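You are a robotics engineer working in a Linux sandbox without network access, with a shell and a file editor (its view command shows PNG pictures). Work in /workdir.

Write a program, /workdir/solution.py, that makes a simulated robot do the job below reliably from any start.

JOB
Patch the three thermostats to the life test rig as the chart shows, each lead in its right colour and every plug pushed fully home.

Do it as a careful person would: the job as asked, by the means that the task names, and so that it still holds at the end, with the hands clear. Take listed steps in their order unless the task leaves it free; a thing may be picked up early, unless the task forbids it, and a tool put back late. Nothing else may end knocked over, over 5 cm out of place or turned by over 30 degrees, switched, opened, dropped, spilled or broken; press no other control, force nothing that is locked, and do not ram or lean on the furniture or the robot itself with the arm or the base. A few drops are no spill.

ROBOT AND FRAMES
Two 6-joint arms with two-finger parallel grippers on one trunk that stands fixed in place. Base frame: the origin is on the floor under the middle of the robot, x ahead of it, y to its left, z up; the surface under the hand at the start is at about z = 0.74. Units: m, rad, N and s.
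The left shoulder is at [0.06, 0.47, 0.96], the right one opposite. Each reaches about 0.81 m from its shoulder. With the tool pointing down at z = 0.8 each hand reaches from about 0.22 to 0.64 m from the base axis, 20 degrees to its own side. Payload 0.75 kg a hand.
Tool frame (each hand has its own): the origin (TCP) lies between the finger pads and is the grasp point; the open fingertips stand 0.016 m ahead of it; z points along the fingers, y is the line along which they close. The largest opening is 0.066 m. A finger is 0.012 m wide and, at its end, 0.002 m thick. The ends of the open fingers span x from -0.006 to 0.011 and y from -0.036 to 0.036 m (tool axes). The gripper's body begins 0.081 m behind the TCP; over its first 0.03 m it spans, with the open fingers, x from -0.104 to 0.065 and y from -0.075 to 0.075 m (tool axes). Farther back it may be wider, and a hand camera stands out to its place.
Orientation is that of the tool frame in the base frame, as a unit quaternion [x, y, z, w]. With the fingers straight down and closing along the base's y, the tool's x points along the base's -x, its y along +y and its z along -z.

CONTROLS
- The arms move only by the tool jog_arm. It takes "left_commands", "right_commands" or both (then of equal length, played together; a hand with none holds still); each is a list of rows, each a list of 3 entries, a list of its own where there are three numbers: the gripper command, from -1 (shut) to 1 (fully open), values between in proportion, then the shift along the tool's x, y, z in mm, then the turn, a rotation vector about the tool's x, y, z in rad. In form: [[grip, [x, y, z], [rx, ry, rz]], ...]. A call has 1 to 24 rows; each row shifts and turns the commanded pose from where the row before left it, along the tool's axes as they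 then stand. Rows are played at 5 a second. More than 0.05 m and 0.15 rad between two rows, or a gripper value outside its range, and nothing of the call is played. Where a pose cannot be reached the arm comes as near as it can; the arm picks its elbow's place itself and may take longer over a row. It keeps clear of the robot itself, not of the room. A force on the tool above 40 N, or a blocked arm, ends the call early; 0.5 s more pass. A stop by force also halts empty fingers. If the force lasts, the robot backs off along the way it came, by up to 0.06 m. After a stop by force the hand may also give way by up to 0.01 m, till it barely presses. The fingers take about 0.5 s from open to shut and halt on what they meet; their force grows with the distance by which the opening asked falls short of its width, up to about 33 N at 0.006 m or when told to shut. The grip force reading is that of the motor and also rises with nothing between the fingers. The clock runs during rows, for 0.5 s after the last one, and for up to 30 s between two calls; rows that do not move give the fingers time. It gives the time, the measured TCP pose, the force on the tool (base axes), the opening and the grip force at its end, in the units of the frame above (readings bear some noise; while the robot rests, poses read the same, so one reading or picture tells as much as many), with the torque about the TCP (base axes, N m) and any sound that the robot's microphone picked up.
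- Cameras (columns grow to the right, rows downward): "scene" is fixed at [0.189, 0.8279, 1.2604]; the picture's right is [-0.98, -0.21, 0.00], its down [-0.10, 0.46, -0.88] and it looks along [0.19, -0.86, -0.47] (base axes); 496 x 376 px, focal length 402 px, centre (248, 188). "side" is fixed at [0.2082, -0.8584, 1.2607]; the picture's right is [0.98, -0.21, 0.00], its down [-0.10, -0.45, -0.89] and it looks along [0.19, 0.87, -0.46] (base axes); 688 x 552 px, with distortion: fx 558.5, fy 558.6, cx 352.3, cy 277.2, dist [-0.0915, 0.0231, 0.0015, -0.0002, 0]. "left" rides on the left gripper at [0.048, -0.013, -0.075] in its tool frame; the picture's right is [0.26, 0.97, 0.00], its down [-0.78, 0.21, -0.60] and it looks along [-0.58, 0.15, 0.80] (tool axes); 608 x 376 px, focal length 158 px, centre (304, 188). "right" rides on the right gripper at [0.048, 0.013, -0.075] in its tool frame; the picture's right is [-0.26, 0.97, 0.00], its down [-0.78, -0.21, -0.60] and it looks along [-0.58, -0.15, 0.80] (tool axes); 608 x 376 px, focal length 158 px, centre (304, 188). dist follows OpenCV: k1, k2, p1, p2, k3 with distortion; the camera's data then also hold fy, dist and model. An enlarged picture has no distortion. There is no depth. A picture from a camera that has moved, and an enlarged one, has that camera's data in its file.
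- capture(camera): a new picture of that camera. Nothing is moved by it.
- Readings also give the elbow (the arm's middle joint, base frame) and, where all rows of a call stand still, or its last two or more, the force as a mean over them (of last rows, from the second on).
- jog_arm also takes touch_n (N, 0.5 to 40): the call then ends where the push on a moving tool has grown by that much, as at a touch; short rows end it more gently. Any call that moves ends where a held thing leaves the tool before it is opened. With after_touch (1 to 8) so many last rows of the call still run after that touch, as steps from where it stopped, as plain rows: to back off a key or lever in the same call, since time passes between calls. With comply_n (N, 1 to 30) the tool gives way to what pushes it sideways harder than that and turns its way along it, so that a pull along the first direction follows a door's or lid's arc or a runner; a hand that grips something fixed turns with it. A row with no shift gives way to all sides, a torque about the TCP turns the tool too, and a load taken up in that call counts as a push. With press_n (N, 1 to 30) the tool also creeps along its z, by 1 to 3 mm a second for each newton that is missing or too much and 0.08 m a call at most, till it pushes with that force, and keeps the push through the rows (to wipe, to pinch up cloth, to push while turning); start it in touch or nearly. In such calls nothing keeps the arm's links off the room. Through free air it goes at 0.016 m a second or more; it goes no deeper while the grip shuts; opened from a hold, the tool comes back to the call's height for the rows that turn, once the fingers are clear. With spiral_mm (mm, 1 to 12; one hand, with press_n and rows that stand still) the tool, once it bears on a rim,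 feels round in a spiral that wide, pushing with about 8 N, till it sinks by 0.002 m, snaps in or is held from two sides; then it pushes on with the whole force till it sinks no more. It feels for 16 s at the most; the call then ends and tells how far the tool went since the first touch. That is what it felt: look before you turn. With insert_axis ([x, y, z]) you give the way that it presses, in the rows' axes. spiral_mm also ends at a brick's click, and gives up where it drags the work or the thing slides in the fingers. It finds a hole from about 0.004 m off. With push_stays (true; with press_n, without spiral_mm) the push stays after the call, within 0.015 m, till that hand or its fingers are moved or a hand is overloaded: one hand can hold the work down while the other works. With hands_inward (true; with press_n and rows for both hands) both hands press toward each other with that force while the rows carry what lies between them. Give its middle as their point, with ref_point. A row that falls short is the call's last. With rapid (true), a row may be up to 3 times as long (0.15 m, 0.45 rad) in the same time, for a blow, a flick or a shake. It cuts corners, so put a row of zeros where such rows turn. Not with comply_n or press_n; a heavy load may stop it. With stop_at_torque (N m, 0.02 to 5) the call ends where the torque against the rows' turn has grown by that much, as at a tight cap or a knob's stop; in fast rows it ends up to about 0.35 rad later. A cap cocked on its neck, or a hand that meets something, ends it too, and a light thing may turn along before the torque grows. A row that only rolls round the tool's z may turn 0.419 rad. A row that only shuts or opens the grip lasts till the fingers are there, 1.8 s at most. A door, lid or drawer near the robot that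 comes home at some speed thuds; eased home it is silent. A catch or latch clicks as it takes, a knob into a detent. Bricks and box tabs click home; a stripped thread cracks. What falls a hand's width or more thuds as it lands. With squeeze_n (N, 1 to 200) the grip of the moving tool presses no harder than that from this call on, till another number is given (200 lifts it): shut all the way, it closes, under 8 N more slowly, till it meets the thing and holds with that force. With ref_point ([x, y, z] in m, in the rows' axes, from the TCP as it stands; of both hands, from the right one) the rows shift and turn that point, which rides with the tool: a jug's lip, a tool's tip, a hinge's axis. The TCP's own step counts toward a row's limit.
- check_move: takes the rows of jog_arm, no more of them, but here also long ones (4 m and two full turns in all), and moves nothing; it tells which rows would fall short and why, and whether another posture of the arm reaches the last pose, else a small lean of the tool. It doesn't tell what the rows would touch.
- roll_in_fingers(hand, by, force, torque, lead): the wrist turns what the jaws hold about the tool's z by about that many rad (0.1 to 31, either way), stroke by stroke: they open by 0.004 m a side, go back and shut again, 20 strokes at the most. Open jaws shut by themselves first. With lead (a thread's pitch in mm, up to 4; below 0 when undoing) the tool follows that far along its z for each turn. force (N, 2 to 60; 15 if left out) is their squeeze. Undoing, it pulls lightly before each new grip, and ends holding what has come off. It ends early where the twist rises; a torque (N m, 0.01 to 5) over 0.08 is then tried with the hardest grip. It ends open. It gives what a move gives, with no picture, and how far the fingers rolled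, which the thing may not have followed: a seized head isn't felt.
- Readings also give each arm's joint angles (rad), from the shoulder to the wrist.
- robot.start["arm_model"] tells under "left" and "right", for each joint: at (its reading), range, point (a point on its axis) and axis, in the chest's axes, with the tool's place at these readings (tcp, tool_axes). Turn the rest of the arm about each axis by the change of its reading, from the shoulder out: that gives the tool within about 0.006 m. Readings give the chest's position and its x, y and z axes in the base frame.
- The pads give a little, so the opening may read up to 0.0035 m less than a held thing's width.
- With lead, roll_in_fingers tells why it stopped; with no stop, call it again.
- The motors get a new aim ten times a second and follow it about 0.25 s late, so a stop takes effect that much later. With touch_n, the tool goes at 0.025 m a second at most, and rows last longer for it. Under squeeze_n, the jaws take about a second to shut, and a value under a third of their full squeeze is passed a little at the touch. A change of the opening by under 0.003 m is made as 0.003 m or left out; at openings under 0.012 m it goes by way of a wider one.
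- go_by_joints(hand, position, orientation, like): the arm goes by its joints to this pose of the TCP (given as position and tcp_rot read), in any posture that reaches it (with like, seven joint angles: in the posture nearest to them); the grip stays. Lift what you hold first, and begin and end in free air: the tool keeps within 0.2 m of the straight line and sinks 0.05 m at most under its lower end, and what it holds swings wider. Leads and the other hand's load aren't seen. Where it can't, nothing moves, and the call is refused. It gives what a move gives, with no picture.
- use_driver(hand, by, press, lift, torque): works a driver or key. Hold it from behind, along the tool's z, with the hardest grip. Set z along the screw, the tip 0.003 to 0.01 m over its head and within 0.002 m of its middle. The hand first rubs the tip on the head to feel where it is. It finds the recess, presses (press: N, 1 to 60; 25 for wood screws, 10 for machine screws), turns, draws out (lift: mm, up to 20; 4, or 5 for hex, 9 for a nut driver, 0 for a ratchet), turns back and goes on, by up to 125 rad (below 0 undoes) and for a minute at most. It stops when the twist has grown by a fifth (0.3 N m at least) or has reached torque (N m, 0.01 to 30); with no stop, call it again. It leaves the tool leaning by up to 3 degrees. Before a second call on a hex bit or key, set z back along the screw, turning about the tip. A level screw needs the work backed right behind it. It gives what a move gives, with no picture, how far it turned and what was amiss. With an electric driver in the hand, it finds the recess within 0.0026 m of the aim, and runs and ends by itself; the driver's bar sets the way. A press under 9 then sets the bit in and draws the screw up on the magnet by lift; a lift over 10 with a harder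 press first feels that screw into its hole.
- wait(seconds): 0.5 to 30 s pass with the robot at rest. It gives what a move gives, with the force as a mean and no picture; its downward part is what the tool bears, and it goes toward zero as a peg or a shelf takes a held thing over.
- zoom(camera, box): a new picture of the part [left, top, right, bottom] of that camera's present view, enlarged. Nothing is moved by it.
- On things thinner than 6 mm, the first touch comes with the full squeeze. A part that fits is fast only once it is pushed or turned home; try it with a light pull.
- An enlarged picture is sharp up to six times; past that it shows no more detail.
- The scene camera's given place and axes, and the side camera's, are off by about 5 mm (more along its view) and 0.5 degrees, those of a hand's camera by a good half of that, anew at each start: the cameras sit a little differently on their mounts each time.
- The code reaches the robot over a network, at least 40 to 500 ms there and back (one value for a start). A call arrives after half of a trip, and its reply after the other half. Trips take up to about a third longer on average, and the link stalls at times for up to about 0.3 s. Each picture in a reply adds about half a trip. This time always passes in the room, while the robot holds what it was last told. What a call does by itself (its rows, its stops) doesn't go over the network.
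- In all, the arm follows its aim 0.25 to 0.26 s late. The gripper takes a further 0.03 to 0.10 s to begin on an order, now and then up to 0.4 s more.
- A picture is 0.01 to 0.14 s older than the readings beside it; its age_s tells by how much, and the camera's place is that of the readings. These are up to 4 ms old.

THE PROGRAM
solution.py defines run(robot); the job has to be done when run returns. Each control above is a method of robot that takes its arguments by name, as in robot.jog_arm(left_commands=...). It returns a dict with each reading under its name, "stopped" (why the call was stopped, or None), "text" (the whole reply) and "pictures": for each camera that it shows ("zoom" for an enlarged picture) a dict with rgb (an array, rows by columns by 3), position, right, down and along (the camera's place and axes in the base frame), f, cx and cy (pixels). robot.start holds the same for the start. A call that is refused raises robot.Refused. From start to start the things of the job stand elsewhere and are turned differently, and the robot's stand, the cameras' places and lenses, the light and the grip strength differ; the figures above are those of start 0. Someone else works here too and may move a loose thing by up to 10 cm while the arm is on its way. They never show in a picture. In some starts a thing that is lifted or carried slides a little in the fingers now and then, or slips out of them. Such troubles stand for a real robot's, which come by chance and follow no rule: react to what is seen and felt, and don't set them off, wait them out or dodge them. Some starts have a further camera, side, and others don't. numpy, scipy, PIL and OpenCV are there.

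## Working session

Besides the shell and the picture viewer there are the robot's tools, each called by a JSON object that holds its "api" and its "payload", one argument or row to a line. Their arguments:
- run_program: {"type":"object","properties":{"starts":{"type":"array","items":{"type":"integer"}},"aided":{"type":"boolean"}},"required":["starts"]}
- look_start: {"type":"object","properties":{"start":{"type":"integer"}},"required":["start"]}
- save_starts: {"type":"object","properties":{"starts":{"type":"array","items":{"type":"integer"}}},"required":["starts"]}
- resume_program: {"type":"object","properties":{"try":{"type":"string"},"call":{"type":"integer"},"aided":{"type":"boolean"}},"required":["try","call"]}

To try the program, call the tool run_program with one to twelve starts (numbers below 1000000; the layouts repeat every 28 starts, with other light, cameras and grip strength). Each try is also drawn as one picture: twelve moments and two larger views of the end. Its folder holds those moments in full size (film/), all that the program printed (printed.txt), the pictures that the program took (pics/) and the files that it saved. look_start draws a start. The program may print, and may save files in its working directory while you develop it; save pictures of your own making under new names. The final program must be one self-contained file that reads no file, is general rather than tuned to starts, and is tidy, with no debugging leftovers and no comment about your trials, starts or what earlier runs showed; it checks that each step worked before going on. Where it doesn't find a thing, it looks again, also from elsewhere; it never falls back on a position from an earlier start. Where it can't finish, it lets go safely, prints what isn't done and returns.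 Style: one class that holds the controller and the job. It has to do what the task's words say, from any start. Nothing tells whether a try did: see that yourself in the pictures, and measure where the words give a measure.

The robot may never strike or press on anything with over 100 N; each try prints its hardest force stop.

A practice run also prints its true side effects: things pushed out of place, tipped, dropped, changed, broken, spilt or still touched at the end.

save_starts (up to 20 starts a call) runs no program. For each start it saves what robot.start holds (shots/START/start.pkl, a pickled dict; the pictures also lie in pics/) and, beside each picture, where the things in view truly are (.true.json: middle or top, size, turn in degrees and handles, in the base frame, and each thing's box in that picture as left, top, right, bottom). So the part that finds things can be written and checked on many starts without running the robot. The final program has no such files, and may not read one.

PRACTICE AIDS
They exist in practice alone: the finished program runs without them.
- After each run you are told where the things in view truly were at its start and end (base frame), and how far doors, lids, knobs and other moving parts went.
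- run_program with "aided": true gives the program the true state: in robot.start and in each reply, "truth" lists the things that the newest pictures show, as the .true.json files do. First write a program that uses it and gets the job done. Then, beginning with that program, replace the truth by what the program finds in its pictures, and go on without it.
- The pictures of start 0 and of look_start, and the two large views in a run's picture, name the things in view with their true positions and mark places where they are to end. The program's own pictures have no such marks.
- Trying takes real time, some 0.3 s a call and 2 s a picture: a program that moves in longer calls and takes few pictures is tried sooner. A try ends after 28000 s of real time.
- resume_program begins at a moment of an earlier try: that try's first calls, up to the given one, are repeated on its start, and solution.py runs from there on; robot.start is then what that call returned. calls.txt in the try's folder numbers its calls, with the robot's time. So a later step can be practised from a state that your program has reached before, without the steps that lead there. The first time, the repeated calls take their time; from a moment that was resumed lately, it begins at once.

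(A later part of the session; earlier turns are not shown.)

View /workdir/runs/012_start0/film.png

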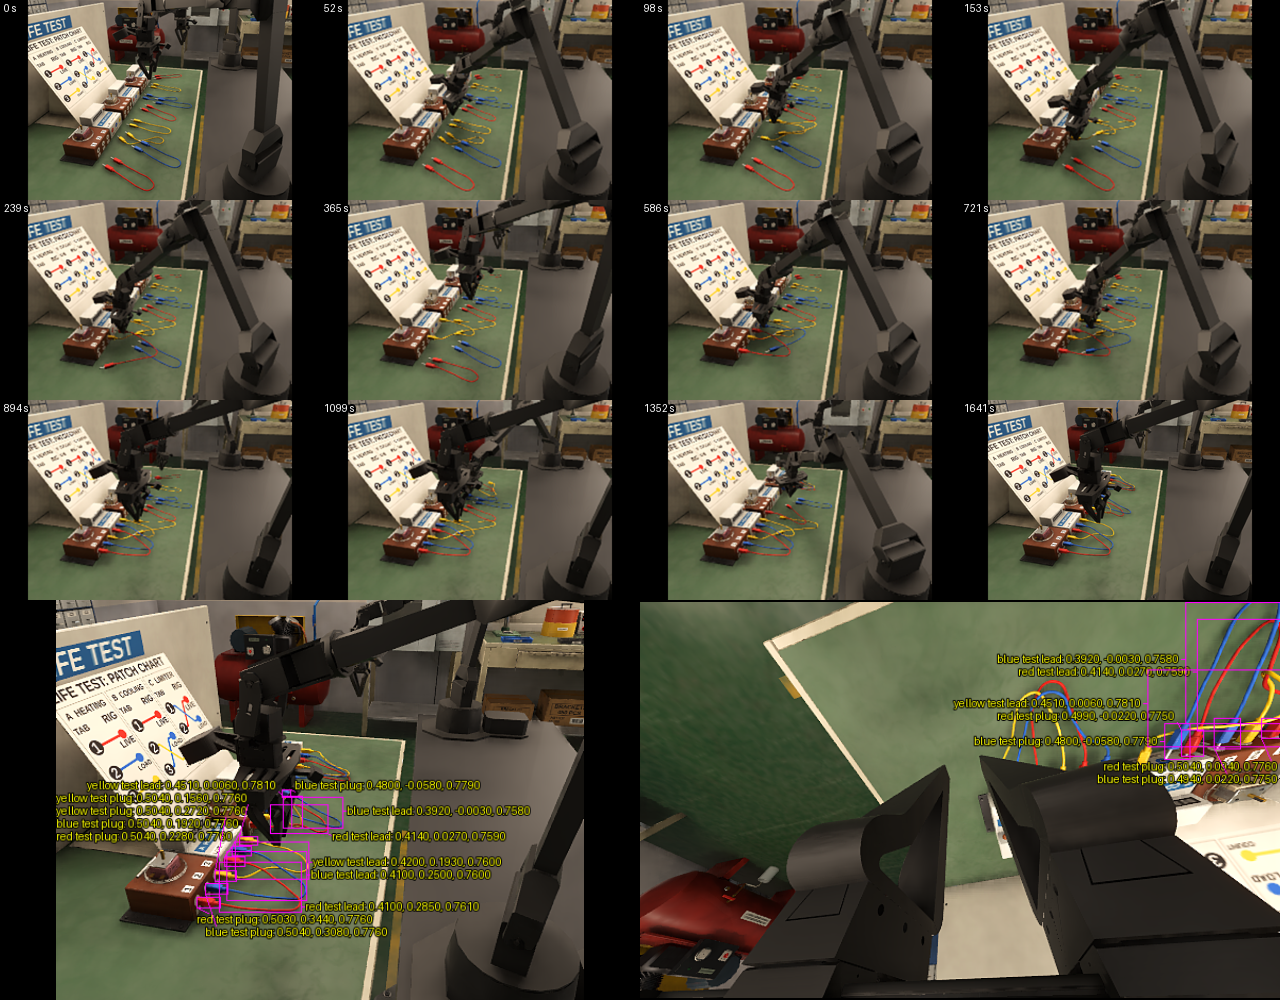

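```bash
cd /workdir && sed -n '331,2000p' runs/012_start0/log.txt | grep -v -e 'carry miss [0-3]\.' -e checkpoint -e ' near ' -e opening | awk '/guide 0.004/{g++; if(g>2) next} !/guide 0.004/{g=0} {print}' | cut -c1-170
```

```text
549 scan b437/291 b411/237 y442/196 y480/109 r475/6 r460/-30 b426/-69?
549 == socket 4 blue [410.80 237.30 745.72] -20 left pitch=10 roll=0 back=0.018 0
559 touch 2.6 [ 4.42 -4.20  2.96]
562 held [-13.74   1.98  16.80] [ 1.98 -0.58  1.26] 0.79 0.60
567 held [-13.43   1.80  16.28] [ 1.76 -0.18  1.04] 0.57 0.15
567 ring [-0.00  0.18 -0.11] 0.83 blue
568   gap 0.009 [-9.02 -0.04 -0.27]
569   gap 0.002 [-2.43  0.36 -0.12]
570   guide 0.004 False [ 0.48 -0.52 -0.70] [-13.2, 8.1, 4.5]
571   guide 0.004 False [ 0.57 -0.38 -0.71] [-7.9, 3.5, 7.1]
578 TROUBLE the pin does not find the socket
590 scan b441/294 b412/234 y441/196 y481/109 r475/5 r460/-30
590 == socket 4 blue [411.86 233.59 745.81] -19 left pitch=10 roll=0 back=0.018 0
599 touch -0.6 [-0.76 -0.34 -0.15]
602 held [-19.59   1.71  14.74] [ 1.65 -1.49  0.22] 0.72 0.60
607 held [-19.51   1.79  14.73] [ 2.68 -1.44  0.43] 0.69 0.33
607 ring [-0.00  0.08  0.03] 0.88 blue
608   gap 0.009 [-7.62 -0.21  0.46]
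609   gap 0.002 [-3.59 -0.10 -0.43]
610   guide -0.0035911656216456927 True [-0.15 -2.28  1.10] [0.2, -0.1, 1.9]
611   guide 0.004 False [ 0.59 -1.71 -0.15] [-10.4, 5.4, 2.7]
612   guide 0.004 False [ 0.59 -1.71 -0.15] [-10.4, 4.7, 3.2]
619 TROUBLE the pin does not find the socket
631 scan b442/295 b412/232 y441/195 y481/108
631 == socket 4 blue [412.43 231.73 745.75] -19 left pitch=10 roll=0 back=0.018 0
642 touch -0.3 [0.00 0.72 0.04]
645 held [-19.07   1.69  14.44] [ 1.82 -1.66  0.13] 0.73 0.57
650 held [-18.82   1.67  14.30] [ 2.52 -1.25  0.27] 0.69 0.44
650 ring [ 0.00 -0.22  0.01] 0.88 blue
651   gap 0.009 [-8.33 -0.05 -0.13]
652   gap 0.002 [-2.86  0.23 -0.71]
653   guide -0.0028636415300457535 True [-0.47 -0.32  0.10] [-8.4, 5.0, 2.9]
654   guide 0.004 False [ 1.40 -0.06 -0.25] [-12.2, 6.9, 3.4]
655   guide 0.004 False [ 1.82  0.35 -0.07] [-9.7, 6.1, 4.0]
658   push 0 [ 6.36 -0.26 -2.87] [-21.35  11.58   8.41] [0.51 1.16 0.21]  
659   push 7 [ 9.89 -0.20 -3.53] [-18.69   5.78   5.43] [ 0.42  1.15 -0.03]  
660   push 14 [10.61 -0.60 -3.15] [-29.62   8.27  -2.88] [ 0.42  1.04 -0.03]  
661   push 20 [17.37 -0.05 -1.02] [-23.08   1.79  -5.97] [-0.26 -0.24 -0.17] SNAP 
663 held [-17.24   2.24  14.61] [1.56 1.40 1.63] 0.56 0.00
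663   shoulder [-0.45  0.55 -1.53] [4.6, -3.8, 1.0]
671 scan b445/309 y480/109? r475/5 r460/-29
671 == socket 1 blue [445.11 308.96 745.91] 43 left pitch=16 roll=0 back=0.018 0
682 touch 0.0 [ 0.73 -0.38  0.38]
685 held [-16.84   1.98  17.22] [ 1.11 -1.75  0.77] 0.77 0.74
690 held [-16.84   1.94  17.34] [ 0.45 -1.39  0.81] 0.66 0.58
690 ring [-0.00  0.18  0.25] 1.00 white
691   gap 0.009 [-8.02  0.13  0.74]
692   gap 0.002 [-2.29 -0.13 -0.73]
693   guide -0.0022916959936559434 True [ 0.53 -0.12  0.16] [-6.6, 1.4, 1.7]
694   guide 0.004 False [ 2.28  0.12 -0.20] [-8.1, 3.0, 4.2]
695   push 0 [ 3.44  0.04 -6.69] [-22.96   6.33   7.76] [0.76 2.01 0.07]  
696   push 7 [ 8.93  0.19 -5.09] [-20.17   2.99   4.64] [0.42 1.20 0.03]  
697   push 14 [ 9.23  0.09 -4.99] [-24.73   2.39  -4.48] [0.42 1.20 0.03]  
698   push 20 [18.59 -0.06 -0.73] [-25.34   1.98 -12.29] [-0.29 -0.53  0.06] SNAP 
700 held [-14.97   2.07  15.92] [ 1.21 -0.61  1.33] 0.53 0.00
700   shoulder [ 0.11  0.22 -0.01] [-1.8, 0.7, -0.8]
709 scan r475/9 r460/-26 b426/-65 b505/-102 b423/-103 b494/-139 y501/-242 y495/-280 r499/-369 r517/-403
709 == socket 13 red [ 499.02 -368.79  745.91] 27 right pitch=10 roll=0 back=0.018 0
718 touch 1.2 [ 0.04 -0.25  1.16]
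721 held [-17.98   0.26  14.86] [-1.60 -1.21  0.15] 0.70 0.48
726 held [-17.97   0.24  14.88] [-1.78 -1.33  0.17] 0.79 0.15
726 ring [-0.00  0.47 -0.23] 0.81 white
727   gap 0.009 [-8.72 -0.32  0.50]
728   gap 0.002 [-1.40  0.79 -0.62]
729   guide -0.0013982625683030964 True [ 1.09 -0.64  0.14] [-6.2, -4.7, 2.4]
730   guide 0.004 False [ 1.37 -0.33 -0.10] [-11.7, -5.9, 3.4]
731   guide 0.004 False [ 1.45 -0.36  0.08] [-12.7, -7.1, 3.5]
738 TROUBLE the pin does not find the socket
750 scan r475/9 r460/-26 b426/-65 b505/-103 b423/-103 b494/-140 y501/-243 y494/-281 r498/-368 r510/-381
750 == socket 13 red [ 497.97 -367.72  746.33] 24 right pitch=10 roll=0 back=0.018 0
760 touch -0.0 [-2.24 -0.13  1.11]
763 held [-20.05   0.21  14.88] [-2.28 -1.15 -0.06] 0.85 0.35
768 held [-19.95   0.33  14.28] [-3.11 -1.25  0.08] 0.79 0.27
768 ring [-0.00  0.27  0.47] 0.86 white
769   gap 0.009 [-9.89 -0.33 -0.71]
770   gap 0.002 [-2.04  0.48  0.52]
771   guide -0.0020400943620814396 True [-2.68  0.19 -0.17] [-8.6, -6.2, 1.4]
772   guide 0.004 False [ 0.25  0.96 -0.15] [-14.4, -8.3, 4.6]
773   guide 0.004 False [ 0.35  0.96 -0.15] [-14.5, -8.0, 4.6]
780 TROUBLE the pin does not find the socket
792 scan r460/-25? b426/-64 b505/-101 b423/-102 b495/-139 y500/-241 y495/-280 r500/-361 r512/-367
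792 == socket 13 red [ 500.02 -360.85  746.10] 22 right pitch=10 roll=0 back=0.018 0
802 touch 8.0 [1.37 0.48 9.16]
802 TROUBLE a finger stands on something beside the plug
808 scan r475/10 r460/-26 b426/-65 b505/-102 b423/-103 b494/-139 y501/-243 y495/-280 r484/-355 r501/-360
808 == socket 13 red [ 483.51 -354.81  746.19] 43 right pitch=10 roll=0 back=0.018 0
819 touch -0.0 [ 0.70 -0.06  1.09]
822 held [-17.38   0.21  14.69] [-1.50 -0.71 -0.05] 0.77 0.58
827 held [-17.72   0.14  15.15] [-1.53 -1.23  0.06] 0.76 0.12
827 ring [-0.00  0.20  0.26] 0.82 white
828   gap 0.009 [-8.54 -0.58 -0.08]
829   gap 0.002 [-2.50  0.59 -0.24]
830   guide -0.0024988020290915448 True [-0.88 -0.33  0.06] [-6.0, -2.8, 1.7]
831   guide 0.004 False [ 1.83  0.35 -0.02] [-11.3, -6.4, 2.7]
832   guide 0.004 False [ 1.92  0.26 -0.13] [-4.4, -1.3, 3.5]
835   push 0 [ 5.80  1.12 -1.59] [-21.69 -11.49   8.07] [-0.71  1.05  0.24]  
836   push 7 [11.53  1.22 -1.95] [-26.26 -11.28   3.20] [-0.28  0.69  0.38]  
837   push 14 [12.67  1.58 -1.97] [-24.00  -5.01  -0.84] [-0.15  0.47  0.28]  
838   push 20 [16.97  1.58 -1.00] [-20.08   0.20  -5.94] [ 0.57 -0.33 -0.03] SNAP 
840 held [-16.61   0.11  14.16] [-2.17 -0.72 -0.42] 0.71 0.00
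840   shoulder [-0.31  0.36 -0.09] [1.4, 0.9, -0.1]
848 scan r475/10 r460/-26 b426/-65 b505/-102 b423/-103 b494/-139 y501/-242 y495/-280 r506/-368
848 == socket 15 red [ 506.13 -367.60  745.93] -39 right pitch=16 roll=0 back=0.018 1
848 shift to [ 415.00 -340.11  746.00] right pitch=16 roll=0 back=0.018 score=1
857 touch 0.6 [-0.06  0.44  1.75]
860 held [-17.88   0.13  18.40] [-1.33 -0.79  0.04] 0.63 0.11
872 scan r475/10 r460/-25 b426/-64 b505/-102 b423/-103 b494/-139 y504/-244 y418/-353 r490/-356
872 == socket 15 red [ 490.20 -356.19  746.00] -40 right pitch=16 roll=0 back=0.018 0
881 touch 0.2 [-0.60 -0.34  1.37]
884 held [-18.34   0.09  18.57] [-1.56 -1.84  0.11] 0.83 0.89
889 held [-18.11   0.10  18.31] [-1.17 -1.57  0.01] 0.81 0.25
889 ring [-0.00  0.28  0.33] 0.92 red
890   gap 0.009 [-8.42 -0.95 -0.21]
891   gap 0.002 [-3.80  0.68 -0.83]
892   guide -0.0037968430246378537 True [-0.72 -1.23  0.18] [-6.9, -4.2, 2.9]
893   guide 0.004 False [ 2.68 -0.18  0.15] [-8.7, -4.0, 2.2]
894   push 0 [11.28  0.18 -1.16] [-16.08  -5.82   5.47] [-0.07  0.85 -0.32]  
895   push 7 [14.84  0.24 -0.98] [-21.62  -5.80   2.11] [-0.08  0.51 -0.20]  
896   push 14 [16.87  0.62 -0.87] [-7.82  4.91 -7.26] [ 0.37  0.04 -0.15] SNAP 
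898 held [-17.70  -0.12  18.75] [-0.75 -0.53 -0.46] 0.61 0.00
898   shoulder [ 0.68 -0.31 -0.98] [-6.3, -2.7, -3.2]
906 scan r475/10 r460/-26 b426/-65 b505/-102 b423/-103 b494/-139 y504/-247 y411/-324
906 == socket 16 blue [ 494.14 -139.34  746.02] -16 right pitch=16 roll=0 back=0.018 0
915 touch 0.4 [-0.61 -0.24  1.57]
918 held [-18.37   0.17  18.42] [-1.69 -1.85  0.25] 0.71 0.41
923 held [-18.21   0.07  18.62] [-1.73 -1.34  0.10] 0.78 0.18
923 ring [-0.00  0.40  0.42] 0.83 blue
924   gap 0.009 [-10.40   0.26   0.40]
925   gap 0.002 [-1.71 -0.82 -0.35]
926   guide -0.0017074930185006852 True [-0.79  0.07  0.08] [-6.8, -2.1, 1.5]
927   guide 0.004 False [ 2.85 -0.39 -0.37] [-8.3, -3.0, 2.1]
928   push 0 [10.59  0.26 -2.88] [-15.75  -4.35   5.58] [-0.25  0.95 -0.19]  
929   push 7 [12.44  0.74 -2.75] [-21.01  -3.95   2.64] [-0.05  0.83 -0.06]  
930   push 14 [17.04  0.60 -0.80] [-19.50  -2.01 -10.10] [ 0.19 -0.20 -0.04] SNAP 
932 held [-18.37   0.52  14.48] [-2.60 -7.68  0.57] 0.63 0.00
932   shoulder [0.21 0.26 3.61] [-5.0, -1.4, -2.2]
940 scan r475/9 r460/-26 b426/-65 b423/-103 b485/-121 y503/-246 y413/-326
940 == socket 12 blue [ 485.42 -120.79  745.75] 24 right pitch=16 roll=0 back=0.018 0
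950 touch 0.5 [-1.27  1.24  1.80]
953 held [-18.10   0.32  18.42] [-1.96 -2.23  0.63] 0.81 0.61
958 held [-18.27   0.10  18.26] [-1.31 -4.95  0.08] 0.75 0.42
958 ring [-0.00  0.31  0.23] 0.88 white
959   gap 0.009 [-9.57  0.77 -0.29]
960   gap 0.002 [-2.39 -0.58  0.69]
961   guide -0.002393862164773435 True [-3.04  0.04 -0.03] [-9.2, -6.7, 1.7]
962   guide 0.004 False [ 2.15 -0.19 -0.45] [-13.2, -8.3, 3.0]
963   push 0 [ 2.89  1.27 -5.25] [-24.85 -14.31   7.60] [-0.62  1.65 -0.00]  
964   push 7 [10.93  1.38 -4.16] [-23.60  -9.81   3.60] [-0.15  0.84 -0.08]  
965   push 14 [17.90  0.92 -1.29] [-18.55  -2.33  -8.23] [ 0.44 -0.19 -0.15] SNAP 
967 held [-16.84   0.08  16.74] [-1.88 -5.36 -0.18] 0.65 0.03
967   shoulder [ 0.14 -0.09 -0.05] [1.3, 1.3, -0.3]
975 scan r475/10 r460/-25 b426/-65 b423/-103 y505/-246 y412/-324
975 == socket 14 yellow [ 504.56 -246.33  745.76] -26 right pitch=16 roll=0 back=0.018 0
985 touch 0.1 [-0.39 -0.25  1.46]
988 held [-18.05   0.10  18.54] [-1.24 -1.64  0.23] 0.59 0.22
993 held [-18.09   0.10  18.60] [-0.76 -1.69  0.22] 0.68 0.21
993 ring [-0.00  0.28  0.19] 1.00 white
994   gap 0.009 [-8.79 -1.12 -0.13]
995   gap 0.002 [-3.05  1.58  0.08]
996   guide -0.003052910258447588 True [-0.75 -0.41  0.05] [-2.4, -0.1, 2.3]
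997   guide 0.004 False [ 2.59 -0.29 -0.51] [-9.6, -3.5, 4.2]
998   push 0 [ 3.16  1.07 -6.23] [-23.23 -10.04   7.44] [-0.57  1.80 -0.31]  
999   push 7 [ 9.03  0.99 -5.19] [-23.99  -6.99   3.14] [-0.15  1.33 -0.14]  
1000   push 14 [ 9.72  1.35 -4.99] [-24.72  -4.32  -5.12] [-0.12  1.33 -0.37]  
1001   push 20 [18.33  1.27 -0.93] [-27.78  -3.95 -10.87] [ 0.46 -0.05 -0.30] SNAP 
1003 held [-16.55  -0.00  17.58] [-0.97 -1.66 -0.20] 0.62 0.04
1003   shoulder [ 0.40 -0.06 -0.04] [-7.4, -4.2, -2.7]
1011 scan r475/10 r460/-26 b426/-64 b423/-103 y412/-324
1011 == socket 17 yellow [ 412.21 -324.24  746.05] -37 right pitch=16 roll=0 back=0.018 0
1020 touch -0.4 [-0.07 -1.05  0.97]
1023 held [-16.91  -0.08  18.42] [-0.50  5.99 -0.14] 0.61 1.00
1028 held [-16.39   0.05  17.93] [-0.56  6.60 -0.19] 0.70 0.00
1028 ring [-0.00  0.20  0.25] 0.83 yellow
1029   gap 0.009 [-7.94  0.95  0.34]
1030   gap 0.002 [-3.90 -1.30 -0.55]
1031   guide -0.0039035677287789367 True [-2.01  0.39  0.06] [-7.5, -1.0, 2.8]
1032   guide 0.004 False [3.52 0.08 0.31] [-9.0, -2.3, 1.2]
1033   push 0 [ 9.86  0.49 -3.39] [-19.41  -3.90   7.43] [-0.45  1.12  0.18]  
1034   push 7 [11.28  0.58 -3.71] [-26.25  -4.99   6.43] [-0.39  1.34  0.30]  
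1035   push 14 [11.41  0.80 -3.99] [-17.04   2.19  -2.93] [-0.11  1.34  0.01]  
1036   push 20 [17.71  0.74 -0.58] [-20.87  -0.92 -10.77] [ 0.46 -0.28  0.24] SNAP 
1038 held [-16.28   0.31  14.37] [-1.87  2.18  0.08] 0.43 0.00
1038   shoulder [ 0.49 -0.12  3.14] [-4.8, -0.7, -2.2]
1047 scan y440/196 y480/111 r475/7 r461/-28 b427/-68 b423/-106
1047 == socket 6 red [475.39   7.05 745.92] -23 left pitch=16 roll=0 back=0.018 1
1047 shift to [460.00  80.87 746.00] left pitch=16 roll=0 back=0.018 score=1
1057 touch -0.0 [-2.34  0.42  0.33]
1060 held [-20.42   1.78  17.35] [ 1.51 -2.44  0.37] 0.58 0.63
1072 scan y442/197 y463/81 r475/7 r460/-28 b426/-68 b423/-106
1072 == socket 6 red [475.14   7.02 745.88] -23 left pitch=16 roll=0 back=0.018 0
1083 touch 0.3 [ 1.94 -1.08  0.64]
1086 held [-16.18   1.50  16.71] [-0.02 -1.19 -0.11] 0.67 0.58
1089 carry miss 4.2 [2.1, -1.6, 4.1]
1091 held [-16.31   1.91  16.90] [ 0.85 -1.61  0.57] 0.69 0.13
1091 ring [ 0.00 -0.04  0.35] 0.93 white
1092   gap 0.009 [-8.76 -0.83  0.07]
1093   gap 0.002 [-2.55  0.16  0.90]
1094   guide -0.002554875513703694 True [-3.42  0.16 -0.30] [-8.9, 8.2, 2.3]
1095   guide 0.004 False [ 2.37  0.19 -0.44] [-13.2, 10.8, 3.7]
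1096   push 0 [ 2.87 -1.14 -5.35] [-24.56  18.04   8.02] [ 1.21  1.65 -0.31]  
1097   push 7 [ 9.63 -0.46 -4.22] [-19.42   8.36   4.79] [ 0.74  1.08 -0.25]  
1098   push 14 [15.06 -0.25 -0.90] [-29.46  13.89  -6.28] [0.24 0.50 0.03]  
1099   push 20 [18.34  0.80 -0.84] [ 1.50 -0.70  2.30] [-0.39  0.16  0.42] SNAP stopped in row 11 (left hand): the arm was blocked; the commanded pose is now the measured
1101 held [-14.22   1.51  15.08] [-0.00 -0.90  0.38] 0.59 0.00
1101   shoulder [-0.07 -0.05  0.00] [0.2, -0.2, 1.2]
1109 scan y442/198 y463/81 r460/-31 b426/-67 b423/-106
1109 == socket 9 red [460.49 -30.64 745.91] -41 left pitch=16 roll=0 back=0.018 0
1119 touch -0.1 [ 0.90 -1.45  0.29]
1122 held [-16.86   1.70  17.07] [ 0.54 -1.15  0.16] 0.66 0.65
1125 carry miss 5.6 [0.4, 0.6, 3.1]
1127 held [-16.77   1.50  16.90] [-0.57 -0.87 -0.13] 0.66 0.30
1127 ring [-0.00  0.10  0.20] 0.79 red
1128   gap 0.009 [-8.61  0.19 -0.62]
1129   gap 0.002 [-1.55  0.46  0.16]
1130   guide -0.0015476356388338156 True [-1.45  0.36  0.16] [-8.1, 9.2, 2.5]
1131   guide 0.004 False [ 1.54 -0.54 -1.03] [-9.6, 8.9, 3.2]
1132   guide 0.004 False [ 1.69 -0.63 -0.84] [-9.0, 9.7, 4.8]
1139 TROUBLE the pin does not find the socket
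1148 scan y441/197 y463/81 r463/-31 b426/-68 b423/-106
1148 == socket 9 red [463.42 -31.01 745.87] -45 left pitch=16 roll=0 back=0.018 0
1159 touch 0.2 [-0.97  0.30  0.58]
1162 held [-20.29   2.03  17.98] [ 1.76 -1.98  0.68] 0.75 0.38
1167 held [-20.30   2.00  18.10] [ 0.83 -1.80  0.69] 0.68 0.46
1167 ring [-0.00  0.05  0.06] 0.92 red
1168   gap 0.009 [-9.19  0.12 -0.25]
1169   gap 0.002 [-2.82 -0.83 -0.15]
1170   guide -0.0028194659232648046 True [-1.30 -0.22 -0.17] [-8.6, 11.4, 2.9]
1171   guide 0.004 False [ 1.32 -3.74  0.73] [-0.3, -2.7, 3.1]
1172   guide 0.004 False [ 1.12 -3.53  0.26] [1.9, -4.9, 1.5]
1179   push 0 [ 2.98 -2.88 -5.57] [-21.79  19.64   5.95] [ 0.56  1.53 -0.35]  
1180   push 7 [ 3.16 -3.60 -6.42] [-19.66  10.19   5.18] [ 0.46  1.62 -0.49]  
1181   push 14 [12.76 -1.58 -3.57] [-30.64  16.80  -2.48] [-0.24  0.47 -0.25]  
1182   push 20 [13.48 -0.77 -3.25] [-21.88   0.84  -6.84] [-0.30  0.45  0.21]  stopped in row 9 (left hand): the arm was blocked; the commanded pose is now the measured 
1184 held [-19.59   1.84  15.20] [ 0.68 -5.80  0.85] 0.54 0.03
1184   shoulder [-4.08 -0.18 -0.39] [-9.0, 9.6, 0.1]
1192 scan y442/198 y464/81 b426/-68 b423/-106
1192 == socket 11 yellow [463.62  81.18 745.84] 1 left pitch=22 roll=0 back=0.018 0
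1201 touch 0.5 [ 0.13 -0.70  0.83]
1204 held [-16.82   1.98  20.00] [ 0.53 -1.30  0.86] 0.61 0.70
1209 held [-16.50   1.72  19.71] [ 0.10 -0.64  0.52] 0.64 0.70
1209 ring [-0.00  0.13  0.07] 0.76 yellow
1210   gap 0.009 [-8.61  1.09 -0.57]
1211   gap 0.002 [-5.47 -1.86 -0.73]
1212   guide -0.005469875457410337 True [-3.02 -1.47  0.55] [-9.7, 14.6, 3.0]
1213   guide 0.004 False [ 1.84 -0.58 -0.35] [-10.9, 12.0, 3.6]
1214   guide 0.004 False [ 1.94 -0.68 -0.35] [-12.2, 14.0, 4.2]
1217   push 0 [11.76 -0.81 -1.60] [-18.47  20.96   6.80] [ 0.28  0.34 -0.22]  
1218   push 7 [15.01 -0.72 -1.44] [-17.34  12.70   2.54] [ 0.22  0.15 -0.41]  
1219   push 14 [17.02 -0.16 -1.52] [ 3.90 -6.40  0.80] [-0.62  0.01  0.09] SNAP stopped in row 15 (left hand): the arm was blocked; the commanded pose is now the measured
1221 held [-17.53   1.37  15.29] [ 1.33 -7.86  0.10] 0.43 0.00
1221   shoulder [0.53 1.93 2.99] [-0.1, -0.2, 2.1]
1229 scan y431/142 b423/-105?
1229 == socket 7 yellow [430.86 141.92 745.81] 69 left pitch=16 roll=0 back=0.018 0
1240 touch 0.1 [0.41 1.08 0.46]
1243 held [-15.36   1.62  16.33] [ 0.78 -0.85  0.28] 0.58 0.04
1245 carry miss 7.1 [-9.9, 11.3, 1.3]
1248 held [-15.34   1.69  16.12] [ 0.50 -1.05  0.59] 0.58 0.33
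1248 ring [ 0.00 -0.07  0.05] 0.76 white
1249   gap 0.009 [-9.78  0.29  0.03]
1250   gap 0.002 [-0.27 -0.61 -0.48]
1251   guide -0.0002739866700252904 True [1.37 0.61 0.32] [-4.5, 4.0, 2.4]
1252   guide 0.004 False [1.53 0.26 0.41] [-13.1, 12.5, 3.2]
1253   guide 0.004 False [1.75 0.26 0.58] [-10.7, 9.1, 3.7]
1255   push 0 [ 5.90 -0.35 -0.63] [-21.36  19.09   7.36] [0.87 0.90 0.14]  
1256   push 7 [11.70 -0.40 -0.52] [-19.05  10.57   4.12] [ 0.43  0.67 -0.03]  
1257   push 14 [15.39 -0.37 -0.46] [-18.70   4.49  -0.39] [ 0.09  0.31 -0.07] SNAP 
1259 held [-15.08   1.58  15.46] [ 0.37 -1.74  0.64] 0.55 0.04
1259   shoulder [-0.90 -0.08  0.26] [-6.5, 6.6, -3.6]
1267 scan b426/-67 b423/-105
1267 == socket 8 blue [426.19 -67.37 745.95] -5 right pitch=16 roll=0 back=0.018 0
1278 touch -0.4 [0.53 0.56 0.96]
1281 held [-17.07   0.12  18.29] [-1.10 -2.04  0.22] 0.76 0.25
1284 carry miss 4.8 [1.7, 0.7, 3.1]
1286 held [-16.82   0.14  17.93] [-1.70 -1.80  0.18] 0.70 0.29
1286 ring [-0.00  0.47  0.44] 0.74 white
1287   gap 0.009 [-10.85   0.32  -1.12]
1288   gap 0.002 [-1.80  0.47  0.89]
1289   guide -0.0018008657494220407 True [-1.60  0.46  0.89] [-3.5, -1.5, 2.4]
1290   guide 0.004 False [ 1.97  0.30 -0.30] [-13.0, -13.0, 4.6]
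1291   guide 0.004 False [ 2.07  0.37 -0.38] [-15.0, -14.8, 5.7]
1292   push 0 [ 2.53  3.58 -6.02] [-22.99 -20.69   6.01] [-0.68  1.33  0.56]  
1293   push 7 [ 3.30  4.55 -6.59] [-17.55  -7.21   4.36] [-0.84  1.27  0.88]  
1294   push 14 [ 7.72  4.49 -5.32] [-26.13  -9.85  -4.84] [-0.42  0.74  1.06]  
1295   push 20 [ 7.75  2.17 -5.13] [-12.70 -14.20   0.80] [-0.58  0.84  0.60]  stopped in row 7 (right hand): the arm was blocked; the commanded pose is now the measured
1297 held [-16.28  -0.07  14.35] [-0.88 -9.81 -0.53] 0.69 0.09
1297   shoulder [-9.52  0.59 -2.07] [-12.2, -13.1, 0.7]
1305 scan b427/-113
1305 == socket 10 blue [ 426.67 -112.90  745.95] -56 right pitch=16 roll=0 back=0.018 0
1314 touch -0.3 [1.40 1.53 0.95]
1317 held [-18.17   0.02  18.88] [-0.57 -2.55  0.07] 0.80 1.00
1322 held [-18.04  -0.08  18.65] [-0.84 -2.66 -0.19] 0.75 0.38
1322 ring [-0.00  0.43  0.20] 1.00 blue
1323   gap 0.009 [-8.53 -0.71  0.89]
1324   gap 0.002 [-3.30 -0.08 -0.84]
1325   guide -0.0033037641376318797 True [-1.33  0.26 -0.57] [-9.6, -10.2, 2.7]
1326   guide 0.004 False [ 2.52  0.08 -0.34] [-14.0, -13.2, 3.4]
1327   push 0 [ 2.93  1.76 -3.55] [-26.48 -22.46   8.39] [-0.71  1.58 -0.03]  
1328   push 7 [ 2.87  0.87 -4.12] [-8.40 -8.90  0.80] [-0.95  1.91 -0.05]  stopped in row 4 (right hand): the force on the tool passed its limit at 40 N (the reading
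1330 held [-17.39  -0.22  15.92] [-1.27 -6.31 -1.07] 0.79 0.61
1330   shoulder [-14.25   0.38  -1.07] [-2.2, -3.0, 1.0]
```

```bash
cd /workdir && cat runs/012_start8/log.txt | grep -v -e 'carry miss [0-3]\.' -e checkpoint -e ' near ' -e opening -e ' ring' -e 'gap 0.009' -e ' held ' -e ' True ' | awk '/guide 0.004/{g++; if(g>1) next} !/guide 0.004/{g=0} {print}' | cut -c1-150 | sed 's/  */ /g'
```

```text
 43 scan r454/405 r462/367 b465/313 b479/277 y551/245 y433/230 y530/213 y436/191 r469/66 r466/28
 43 == socket 2 yellow [550.56 244.89 746.35] -35 left pitch=16 roll=0 back=0.018 0
 52 touch 0.1 [0.15 0.56 0.07]
 62 gap 0.002 [-2.25 -0.72 -0.75]
 64 guide 0.004 False [ 2.75 0.20 -0.15] [-4.9, 1.3, 2.5]
 65 push 0 [10.87 0.35 -0.96] [-18.20 4.72 7.63] [0.18 0.79 0.46] 
 66 push 7 [12.21 0.21 -0.71] [-23.98 4.40 4.02] [-0.16 0.78 0.29] 
 67 push 14 [16.56 0.45 -0.57] [-31.61 3.87 -1.93] [-0.29 -0.14 0.53] SNAP 
 69 shoulder [ 0.95 0.63 -0.71] [0.3, -0.6, 0.9]
 77 scan r453/405 r462/367 b465/313 b479/277 y433/230 y530/215 y436/192 r469/66 r466/28
 77 == socket 5 yellow [529.82 214.85 746.18] -70 left pitch=16 roll=0 back=0.018 0
 88 touch 0.2 [1.75 1.06 0.30]
 93 carry miss 15.8 [-7.6, 6.0, 1.0]
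 99 gap 0.002 [-2.53 -1.09 0.11]
101 guide 0.004 False [ 1.33 -0.64 -0.85] [-6.5, 2.6, 7.1]
106 push 0 [10.61 -0.41 -0.60] [-18.99 10.03 8.57] [0.29 0.93 0.29] 
107 push 7 [13.74 -0.44 -0.96] [-24.40 8.83 6.83] [-0.05 0.56 0.14] 
108 push 14 [16.26 0.24 -0.73] [-35.33 12.03 -2.18] [-0.09 0.11 0.61] SNAP stopped in row 8 (left hand): the force on the tool passed its limit
110 shoulder [ 0.37 0.22 -0.64] [3.0, -2.7, 1.0]
118 scan r453/405 r462/367 b465/313 b479/277 y433/230 y436/192 r469/66 r466/28
118 == socket 1 blue [464.55 312.82 745.94] 23 left pitch=16 roll=0 back=0.018 0
128 touch -0.3 [-0.22 -0.14 -0.10]
138 gap 0.002 [-3.11 -0.58 0.44]
140 guide 0.004 False [ 3.29 0.48 -0.24] [-9.2, 2.3, 2.9]
141 push 0 [10.86 0.16 -1.45] [-18.18 3.30 7.73] [ 0.05 0.83 -0.05] 
142 push 7 [12.64 0.54 -1.36] [-21.33 2.53 6.40] [0.00 0.50 0.42] 
143 push 14 [16.70 0.34 -1.05] [-28.03 2.62 -0.18] [ 0.17 -0.21 -0.00] SNAP 
145 shoulder [ 0.96 0.49 -0.39] [-2.5, 0.2, -1.2]
153 scan r453/405 r462/367 b493/263 y433/230 y436/192 r469/66 r466/28
153 == socket 4 blue [493.49 263.25 745.85] -36 left pitch=10 roll=0 back=0.018 0
162 touch -0.3 [-0.32 0.19 -0.24]
172 gap 0.002 [-3.45 0.55 0.48]
174 guide 0.004 False [ 0.92 -0.48 -0.63] [-13.4, 6.5, 5.2]
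178 push 0 [11.52 -0.00 -0.77] [-19.14 7.79 7.13] [ 0.14 0.51 -0.04] 
179 push 7 [16.13 0.15 -0.50] [-18.94 4.94 3.77] [ 0.02 0.04 -0.16] SNAP 
181 shoulder [0.04 0.51 0.04] [-2.6, 0.0, 4.1]
189 scan r453/405 r462/367 y433/230 y436/192 r469/66 r466/28
189 == socket 3 red [462.15 367.01 746.04] 13 left pitch=10 roll=0 back=0.018 0
199 touch -0.4 [-0.90 0.31 -0.37]
209 gap 0.002 [-2.60 0.26 -0.41]
211 guide 0.004 False [ 3.17 0.43 -0.23] [-10.3, 3.7, 3.0]
212 push 0 [10.17 -0.13 -1.24] [-19.26 6.26 7.40] [0.47 0.63 0.06] 
213 push 7 [14.60 -0.20 -1.18] [-22.96 6.15 3.51] [-0.00 0.27 -0.09] SNAP 
215 shoulder [-1.12 0.18 0.00] [-7.7, 2.8, -0.9]
223 scan r456/413 y433/230 y436/192 r469/66 r466/29
223 == socket 0 red [456.17 412.78 746.02] 60 left pitch=16 roll=0 back=0.018 0
233 touch 0.5 [ 1.48 -0.31 0.40]
243 gap 0.002 [-2.54 -0.81 -0.30]
245 guide 0.004 False [ 1.45 0.29 -0.78] [-12.9, 2.0, 4.5]
253 TROUBLE the pin does not find the socket
265 scan r459/411 y432/230 y436/192 r468/66?
265 == socket 0 red [459.25 411.26 746.14] 60 left pitch=16 roll=0 back=0.018 0
276 touch 0.4 [ 2.03 -0.35 0.39]
286 gap 0.002 [-2.26 0.14 -0.16]
287 guide 0.004 False [ 1.88 0.38 -0.64] [-12.7, 1.3, 4.9]
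291 push 0 [10.95 0.32 -0.65] [-19.35 2.22 8.38] [ 0.43 1.05 -0.27] 
292 push 7 [16.32 0.45 -0.68] [-22.98 2.19 2.36] [0.16 0.47 0.04] SNAP 
294 shoulder [ 0.50 0.36 -0.01] [-5.5, -0.5, -0.6]
303 scan r469/71 r467/33 b474/-12 b474/-50 b509/-106 b516/-144 y527/-216 y519/-254 r546/-300 r534/-336
303 == socket 13 red [ 546.34 -299.71 745.96] -18 right pitch=16 roll=0 back=0.018 0
313 touch 1.2 [1.01 0.25 1.18]
323 gap 0.002 [-2.78 -0.47 -0.46]
325 guide 0.004 False [ 1.09 1.37 -1.04] [-12.9, -7.5, 4.8]
329 push 0 [11.24 0.11 -0.72] [-18.89 -11.80 6.89] [-0.44 0.56 -0.51] 
330 push 7 [12.62 -0.01 -0.73] [-23.92 -11.19 5.37] [-0.35 0.56 -0.26] 
331 push 14 [17.30 -0.18 -0.57] [-25.64 -7.66 0.74] [ 0.24 -0.23 -0.33] SNAP 
333 shoulder [ 0.44 -0.21 -0.19] [-1.3, -0.6, -0.4]
341 scan r469/72 r467/34 b474/-11 b475/-50 b509/-105? y529/-216 y519/-254 r528/-334
341 == socket 15 red [ 528.27 -334.24 745.80] -47 right pitch=16 roll=0 back=0.018 1
341 shift to [ 415.00 -266.44 746.00] right pitch=16 roll=0 back=0.018 score=1
351 touch -0.2 [-0.61 -0.38 1.03]
366 scan r469/72 r466/34 b473/-11 b475/-50 b509/-106? y518/-254 y424/-299 r518/-320
366 == socket 15 red [ 518.49 -319.63 746.00] -50 right pitch=16 roll=0 back=0.018 0
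377 touch -0.2 [ 1.72 -0.35 0.93]
387 gap 0.002 [-2.56 0.29 -1.13]
389 guide 0.004 False [ 1.94 -0.13 0.15] [-10.1, -4.8, 2.7]
391 push 0 [ 2.74 0.79 -4.36] [-24.63 -10.20 8.84] [-0.69 2.16 -0.18] 
392 push 7 [12.43 0.35 -3.22] [-21.56 -6.93 1.67] [-0.35 0.90 -0.07] 
393 push 14 [13.45 0.37 -3.26] [-16.53 -0.40 -6.66] [-0.25 0.79 0.05] 
394 push 20 [17.88 -0.15 -1.57] [-17.03 1.28 -8.24] [ 0.38 -0.24 -0.25] SNAP 
396 shoulder [-0.61 -0.13 4.04] [-5.9, -3.5, -4.3]
404 scan r470/72 r467/34 b474/-11 b475/-50 b509/-105 b515/-145 y519/-254 y427/-300
404 == socket 14 yellow [ 518.54 -254.39 745.90] -17 right pitch=16 roll=0 back=0.018 0
415 touch 0.0 [-2.55 2.61 1.07]
420 carry miss 4.1 [-8.6, -6.4, 1.8]
425 gap 0.002 [-1.27 0.55 0.03]
427 guide 0.004 False [ 1.96 -0.30 -0.61] [-8.9, -6.3, 2.5]
430 push 0 [ 2.73 1.18 -7.52] [-24.36 -12.04 6.84] [-0.62 2.04 0.20] 
431 push 7 [ 8.18 0.63 -6.60] [-25.38 -9.14 3.73] [-0.40 1.70 0.32] 
432 push 14 [ 8.37 0.61 -6.41] [-25.66 -5.63 -3.53] [-0.26 1.71 0.11] 
433 push 20 [18.49 0.09 -0.87] [-27.83 -4.04 -8.69] [ 0.49 -0.11 -0.33] SNAP 
435 shoulder [-0.04 -0.10 0.07] [-6.8, -3.6, -2.7]
443 scan r469/72 r467/34 b474/-11 b475/-50 b509/-105 b513/-145 y429/-302
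443 == socket 17 yellow [ 429.48 -302.50 746.07] -61 right pitch=16 roll=0 back=0.018 0
453 touch -0.1 [1.41 0.39 0.93]
454 TROUBLE the fingers did not close on the plug alone
463 scan r469/71 r466/34 b473/-11 b474/-50 b508/-106? y432/-302
463 == socket 17 yellow [ 431.73 -301.98 746.19] -59 right pitch=16 roll=0 back=0.018 0
474 touch -0.0 [1.14 1.50 1.01]
475 TROUBLE the fingers did not close on the plug alone
484 scan b474/-10 b475/-49 b509/-105 b513/-144 y434/-299
484 == socket 17 yellow [ 433.67 -299.04 746.00] -57 right pitch=16 roll=0 back=0.018 0
493 touch -0.3 [-0.97 -1.81 0.72]
494 TROUBLE the fingers did not close on the plug alone
503 scan r469/71 r467/33 b474/-12 b474/-50 b509/-106 b513/-145 y433/-299
503 == socket 17 yellow [ 433.03 -298.59 746.26] -58 right pitch=16 roll=0 back=0.018 0
514 touch -0.1 [ 0.36 -0.79 0.92]
515 TROUBLE the fingers did not close on the plug alone
524 scan r469/71 r466/33 b473/-12 b474/-50 b508/-106? y433/-300
524 == socket 17 yellow [ 433.16 -300.14 746.14] -57 right pitch=16 roll=0 back=0.018 0
533 touch -0.1 [-2.53 -2.05 0.92]
534 TROUBLE the fingers did not close on the plug alone
543 scan b474/-11 b475/-49 b509/-105 b513/-144 y435/-298
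543 == socket 17 yellow [ 434.72 -298.06 746.06] -55 right pitch=16 roll=0 back=0.018 0
549 TROUBLE the plug is not where it was
556 scan y433/233 y436/195 r469/68 r467/31 b474/-14 b475/-53 b509/-109 b513/-148
556 == socket 8 blue [473.62 -14.38 745.88] -1 left pitch=28 roll=0 back=0.018 0
565 touch 0.4 [-1.13 -2.84 0.42]
571 carry miss 4.3 [-4.2, 4.4, 3.8]
575 gap 0.002 [-1.29 0.27 -0.90]
577 guide 0.004 False [ 1.30 -1.60 0.18] [-6.7, 5.5, 3.4]
579 push 0 [11.24 -0.20 -0.98] [-15.52 14.05 4.50] [0.34 0.49 0.06] 
580 push 7 [13.66 0.04 -1.15] [-17.74 9.26 4.49] [-0.01 0.49 -0.02] 
581 push 14 [16.84 -0.02 -0.94] [-24.38 11.04 -0.32] [-0.28 0.01 0.17] SNAP 
583 shoulder [ 1.59 0.32 -0.35] [4.2, -5.8, -1.1]
591 scan y433/233 y436/195 r469/68 r467/31 b479/-59 b509/-109 b513/-148
591 == socket 10 blue [478.89 -59.35 745.89] -42 left pitch=28 roll=0 back=0.018 0
601 touch 1.1 [ 0.02 -2.48 1.30]
607 carry miss 6.5 [0.0, -1.0, 4.0]
611 gap 0.002 [-2.52 -1.10 0.35]
613 guide 0.004 False [ 2.31 -0.55 0.04] [-12.4, 11.7, 3.5]
614 push 0 [ 3.29 -3.78 -7.66] [-23.53 21.74 6.90] [ 1.04 1.44 -0.70] 
615 push 7 [ 3.70 -3.49 -7.63] [-16.20 5.91 -0.43] [ 0.93 1.74 -0.31] 
616 push 14 [ 9.28 -1.57 -4.67] [-18.27 2.81 -3.65] [0.39 1.06 0.05] 
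617 push 20 [16.63 0.36 -0.53] [-28.97 9.86 -8.07] [ 0.02 0.13 -0.35] 
618 push 26 [17.08 -0.01 -0.54] [ 6.90 -8.80 1.40] [ 0.02 -0.23 -0.27] stopped in row 4 (left hand): the arm was blocked; the commanded pose is no
620 shoulder [-0.47 1.68 3.50] [-4.7, 5.4, -0.8]
628 scan y433/234 y436/196 r467/31? b509/-108 b513/-148
628 TROUBLE no lead of the right colour is to be seen
634 scan y433/233 y436/195 r467/30? b509/-109 b513/-148
634 == socket 11 yellow [435.90 194.76 745.81] 7 left pitch=22 roll=0 back=0.018 0
644 touch -0.2 [-0.36 0.16 0.13]
649 carry miss 4.4 [-11.1, 9.3, 2.8]
654 gap 0.002 [-1.19 0.59 -0.01]
656 guide 0.004 False [ 2.41 0.19 -1.32] [-13.1, 11.5, 4.5]
657 push 0 [ 2.90 -4.51 -6.61] [-22.77 19.79 6.53] [ 0.62 1.25 -1.02] 
658 push 7 [ 7.36 -3.97 -5.65] [-17.44 7.88 3.92] [ 0.19 0.69 -0.42] 
659 push 14 [ 7.55 -3.97 -5.55] [-21.31 5.39 0.83] [ 0.11 0.61 -0.66] 
660 push 20 [ 7.49 -4.15 -5.58] [ 8.20 -7.70 1.20] [-0.03 0.68 -0.46] stopped in row 8 (left hand): the arm was blocked; the commanded pose is no
662 shoulder [-9.87 -2.42 -3.82] [7.2, -5.7, 1.1]
670 scan y427/185 r467/30? b509/-109 b513/-148
670 == socket 7 yellow [427.07 184.69 745.94] 83 left pitch=16 roll=0 back=0.018 0
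680 touch -0.4 [ 1.04 0.53 -0.13]
690 gap 0.002 [-1.03 -0.35 0.48]
692 guide 0.004 False [ 0.77 -1.01 -0.62] [-14.7, 11.0, 4.5]
700 TROUBLE the pin does not find the socket
703 carry miss 4.1 [0.8, -2.4, 3.1]
712 scan y427/184 r470/68 r467/30 b509/-109 b514/-149
712 == socket 7 yellow [426.68 184.34 745.98] 83 left pitch=16 roll=0 back=0.018 0
722 touch -0.0 [ 0.76 -0.07 0.08]
732 gap 0.002 [-0.53 0.38 0.17]
734 guide 0.004 False [2.11 0.20 0.18] [-11.3, 8.3, 2.2]
735 push 0 [10.78 -0.16 -0.50] [-18.87 14.19 5.27] [0.71 0.59 0.02] 
736 push 7 [15.29 -0.06 -0.22] [-12.33 3.91 2.44] [ 0.12 -0.00 -0.04] SNAP 
738 shoulder [-0.34 0.12 -0.36] [6.1, -5.4, 2.8]
746 scan y529/108? r467/30? b509/-109 b513/-148
746 TROUBLE no lead of the right colour is to be seen
752 scan r467/30? b509/-109 b513/-149
752 TROUBLE no lead of the right colour is to be seen
758 scan r467/31? b509/-109 b514/-148 y439/-300
758 TROUBLE no lead of the right colour is to be seen
764 scan r467/31? b509/-109 b513/-148
764 TROUBLE no lead of the right colour is to be seen
770 scan r467/30? b509/-109 b513/-148
770 TROUBLE no lead of the right colour is to be seen
776 scan r467/31? b509/-108 b513/-147 y440/-301
776 TROUBLE no lead of the right colour is to be seen
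```

```bash
cd /workdir && head -20 runs/012_start0/calls.txt | cut -c1-200; sed -n '88,104p' runs/012_start0/calls.txt | cut -c1-200; ls runs/012_start0 | head -5; du -sh runs/012_start0; df -h /workdir | tail -1
```

```text
1 2.2 s jog_arm
2 4.2 s jog_arm
3 4.3 s zoom
4 4.5 s zoom
5 6.6 s jog_arm
6 6.7 s zoom
7 6.8 s zoom
8 8.9 s jog_arm
9 9.1 s zoom
10 9.2 s zoom
11 11.3 s jog_arm
12 11.4 s zoom
13 13.7 s jog_arm
14 13.8 s zoom
15 16.7 s jog_arm
16 16.8 s zoom
17 18.9 s jog_arm
18 19.0 s zoom
19 20.9 s jog_arm
20 22.9 s jog_arm
88 100.8 s jog_arm
89 102.1 s jog_arm
90 103.3 s jog_arm
91 104.5 s jog_arm
92 105.7 s jog_arm
93 107.3 s jog_arm
94 109.4 s jog_arm
95 111.6 s jog_arm
96 113.4 s jog_arm
97 115.2 s jog_arm
98 115.3 s zoom
99 116.7 s jog_arm
100 118.1 s jog_arm
101 120.3 s jog_arm
102 120.4 s zoom
103 122.1 s jog_arm
104 122.2 s zoom
calls.txt
cp_043.pkl
cp_068.pkl
cp_1011.pkl
cp_1047.pkl
370M	runs/012_start0
/dev/vda        252G  2.8G   79G   4% /
```

```bash
cd /workdir && cat tmp/mont.py; R=runs/012_start8; python3 tmp/mont.py tmp/m.png 2 1.0 $R/d443_top.jpg $R/d628_top.jpg $R/d556_top.jpg $R/d746_top.jpg; ls $R | grep -e d44 -e d45
```

```text
import sys,cv2,numpy as np
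def mont(ims,cols,out=None,scale=1,labels=None):
    ims=[cv2.imread(i) if isinstance(i,str) else i for i in ims]
    ims=[cv2.resize(i,None,fx=scale,fy=scale,interpolation=cv2.INTER_CUBIC if scale>1 else cv2.INTER_AREA) for i in ims]
    h=max(i.shape[0] for i in ims);w=max(i.shape[1] for i in ims)
    rows=(len(ims)+cols-1)//cols
    M=np.zeros((rows*h,cols*w,3),np.uint8)
    for k,i in enumerate(ims):
        if i.ndim==2:i=cv2.cvtColor(i,cv2.COLOR_GRAY2BGR)
        M[(k//cols)*h:(k//cols)*h+i.shape[0],(k%cols)*w:(k%cols)*w+i.shape[1]]=i
        if labels: cv2.putText(M,str(labels[k]),((k%cols)*w+4,(k//cols)*h+16),0,.55,(255,0,255),2)
    if out: cv2.imwrite(out,M)
    return M
if __name__=='__main__':
    mont(sys.argv[4:],int(sys.argv[2]),sys.argv[1],float(sys.argv[3]),labels=[a.split('/')[-1][:-4] if 'shots' not in a else a.split('/')[1] for a in sys.argv[4:]])
d443_top.jpg
d443_top.pkl
d445_near.jpg
d445_near.pkl
d449_near.jpg
d449_near.pkl
```

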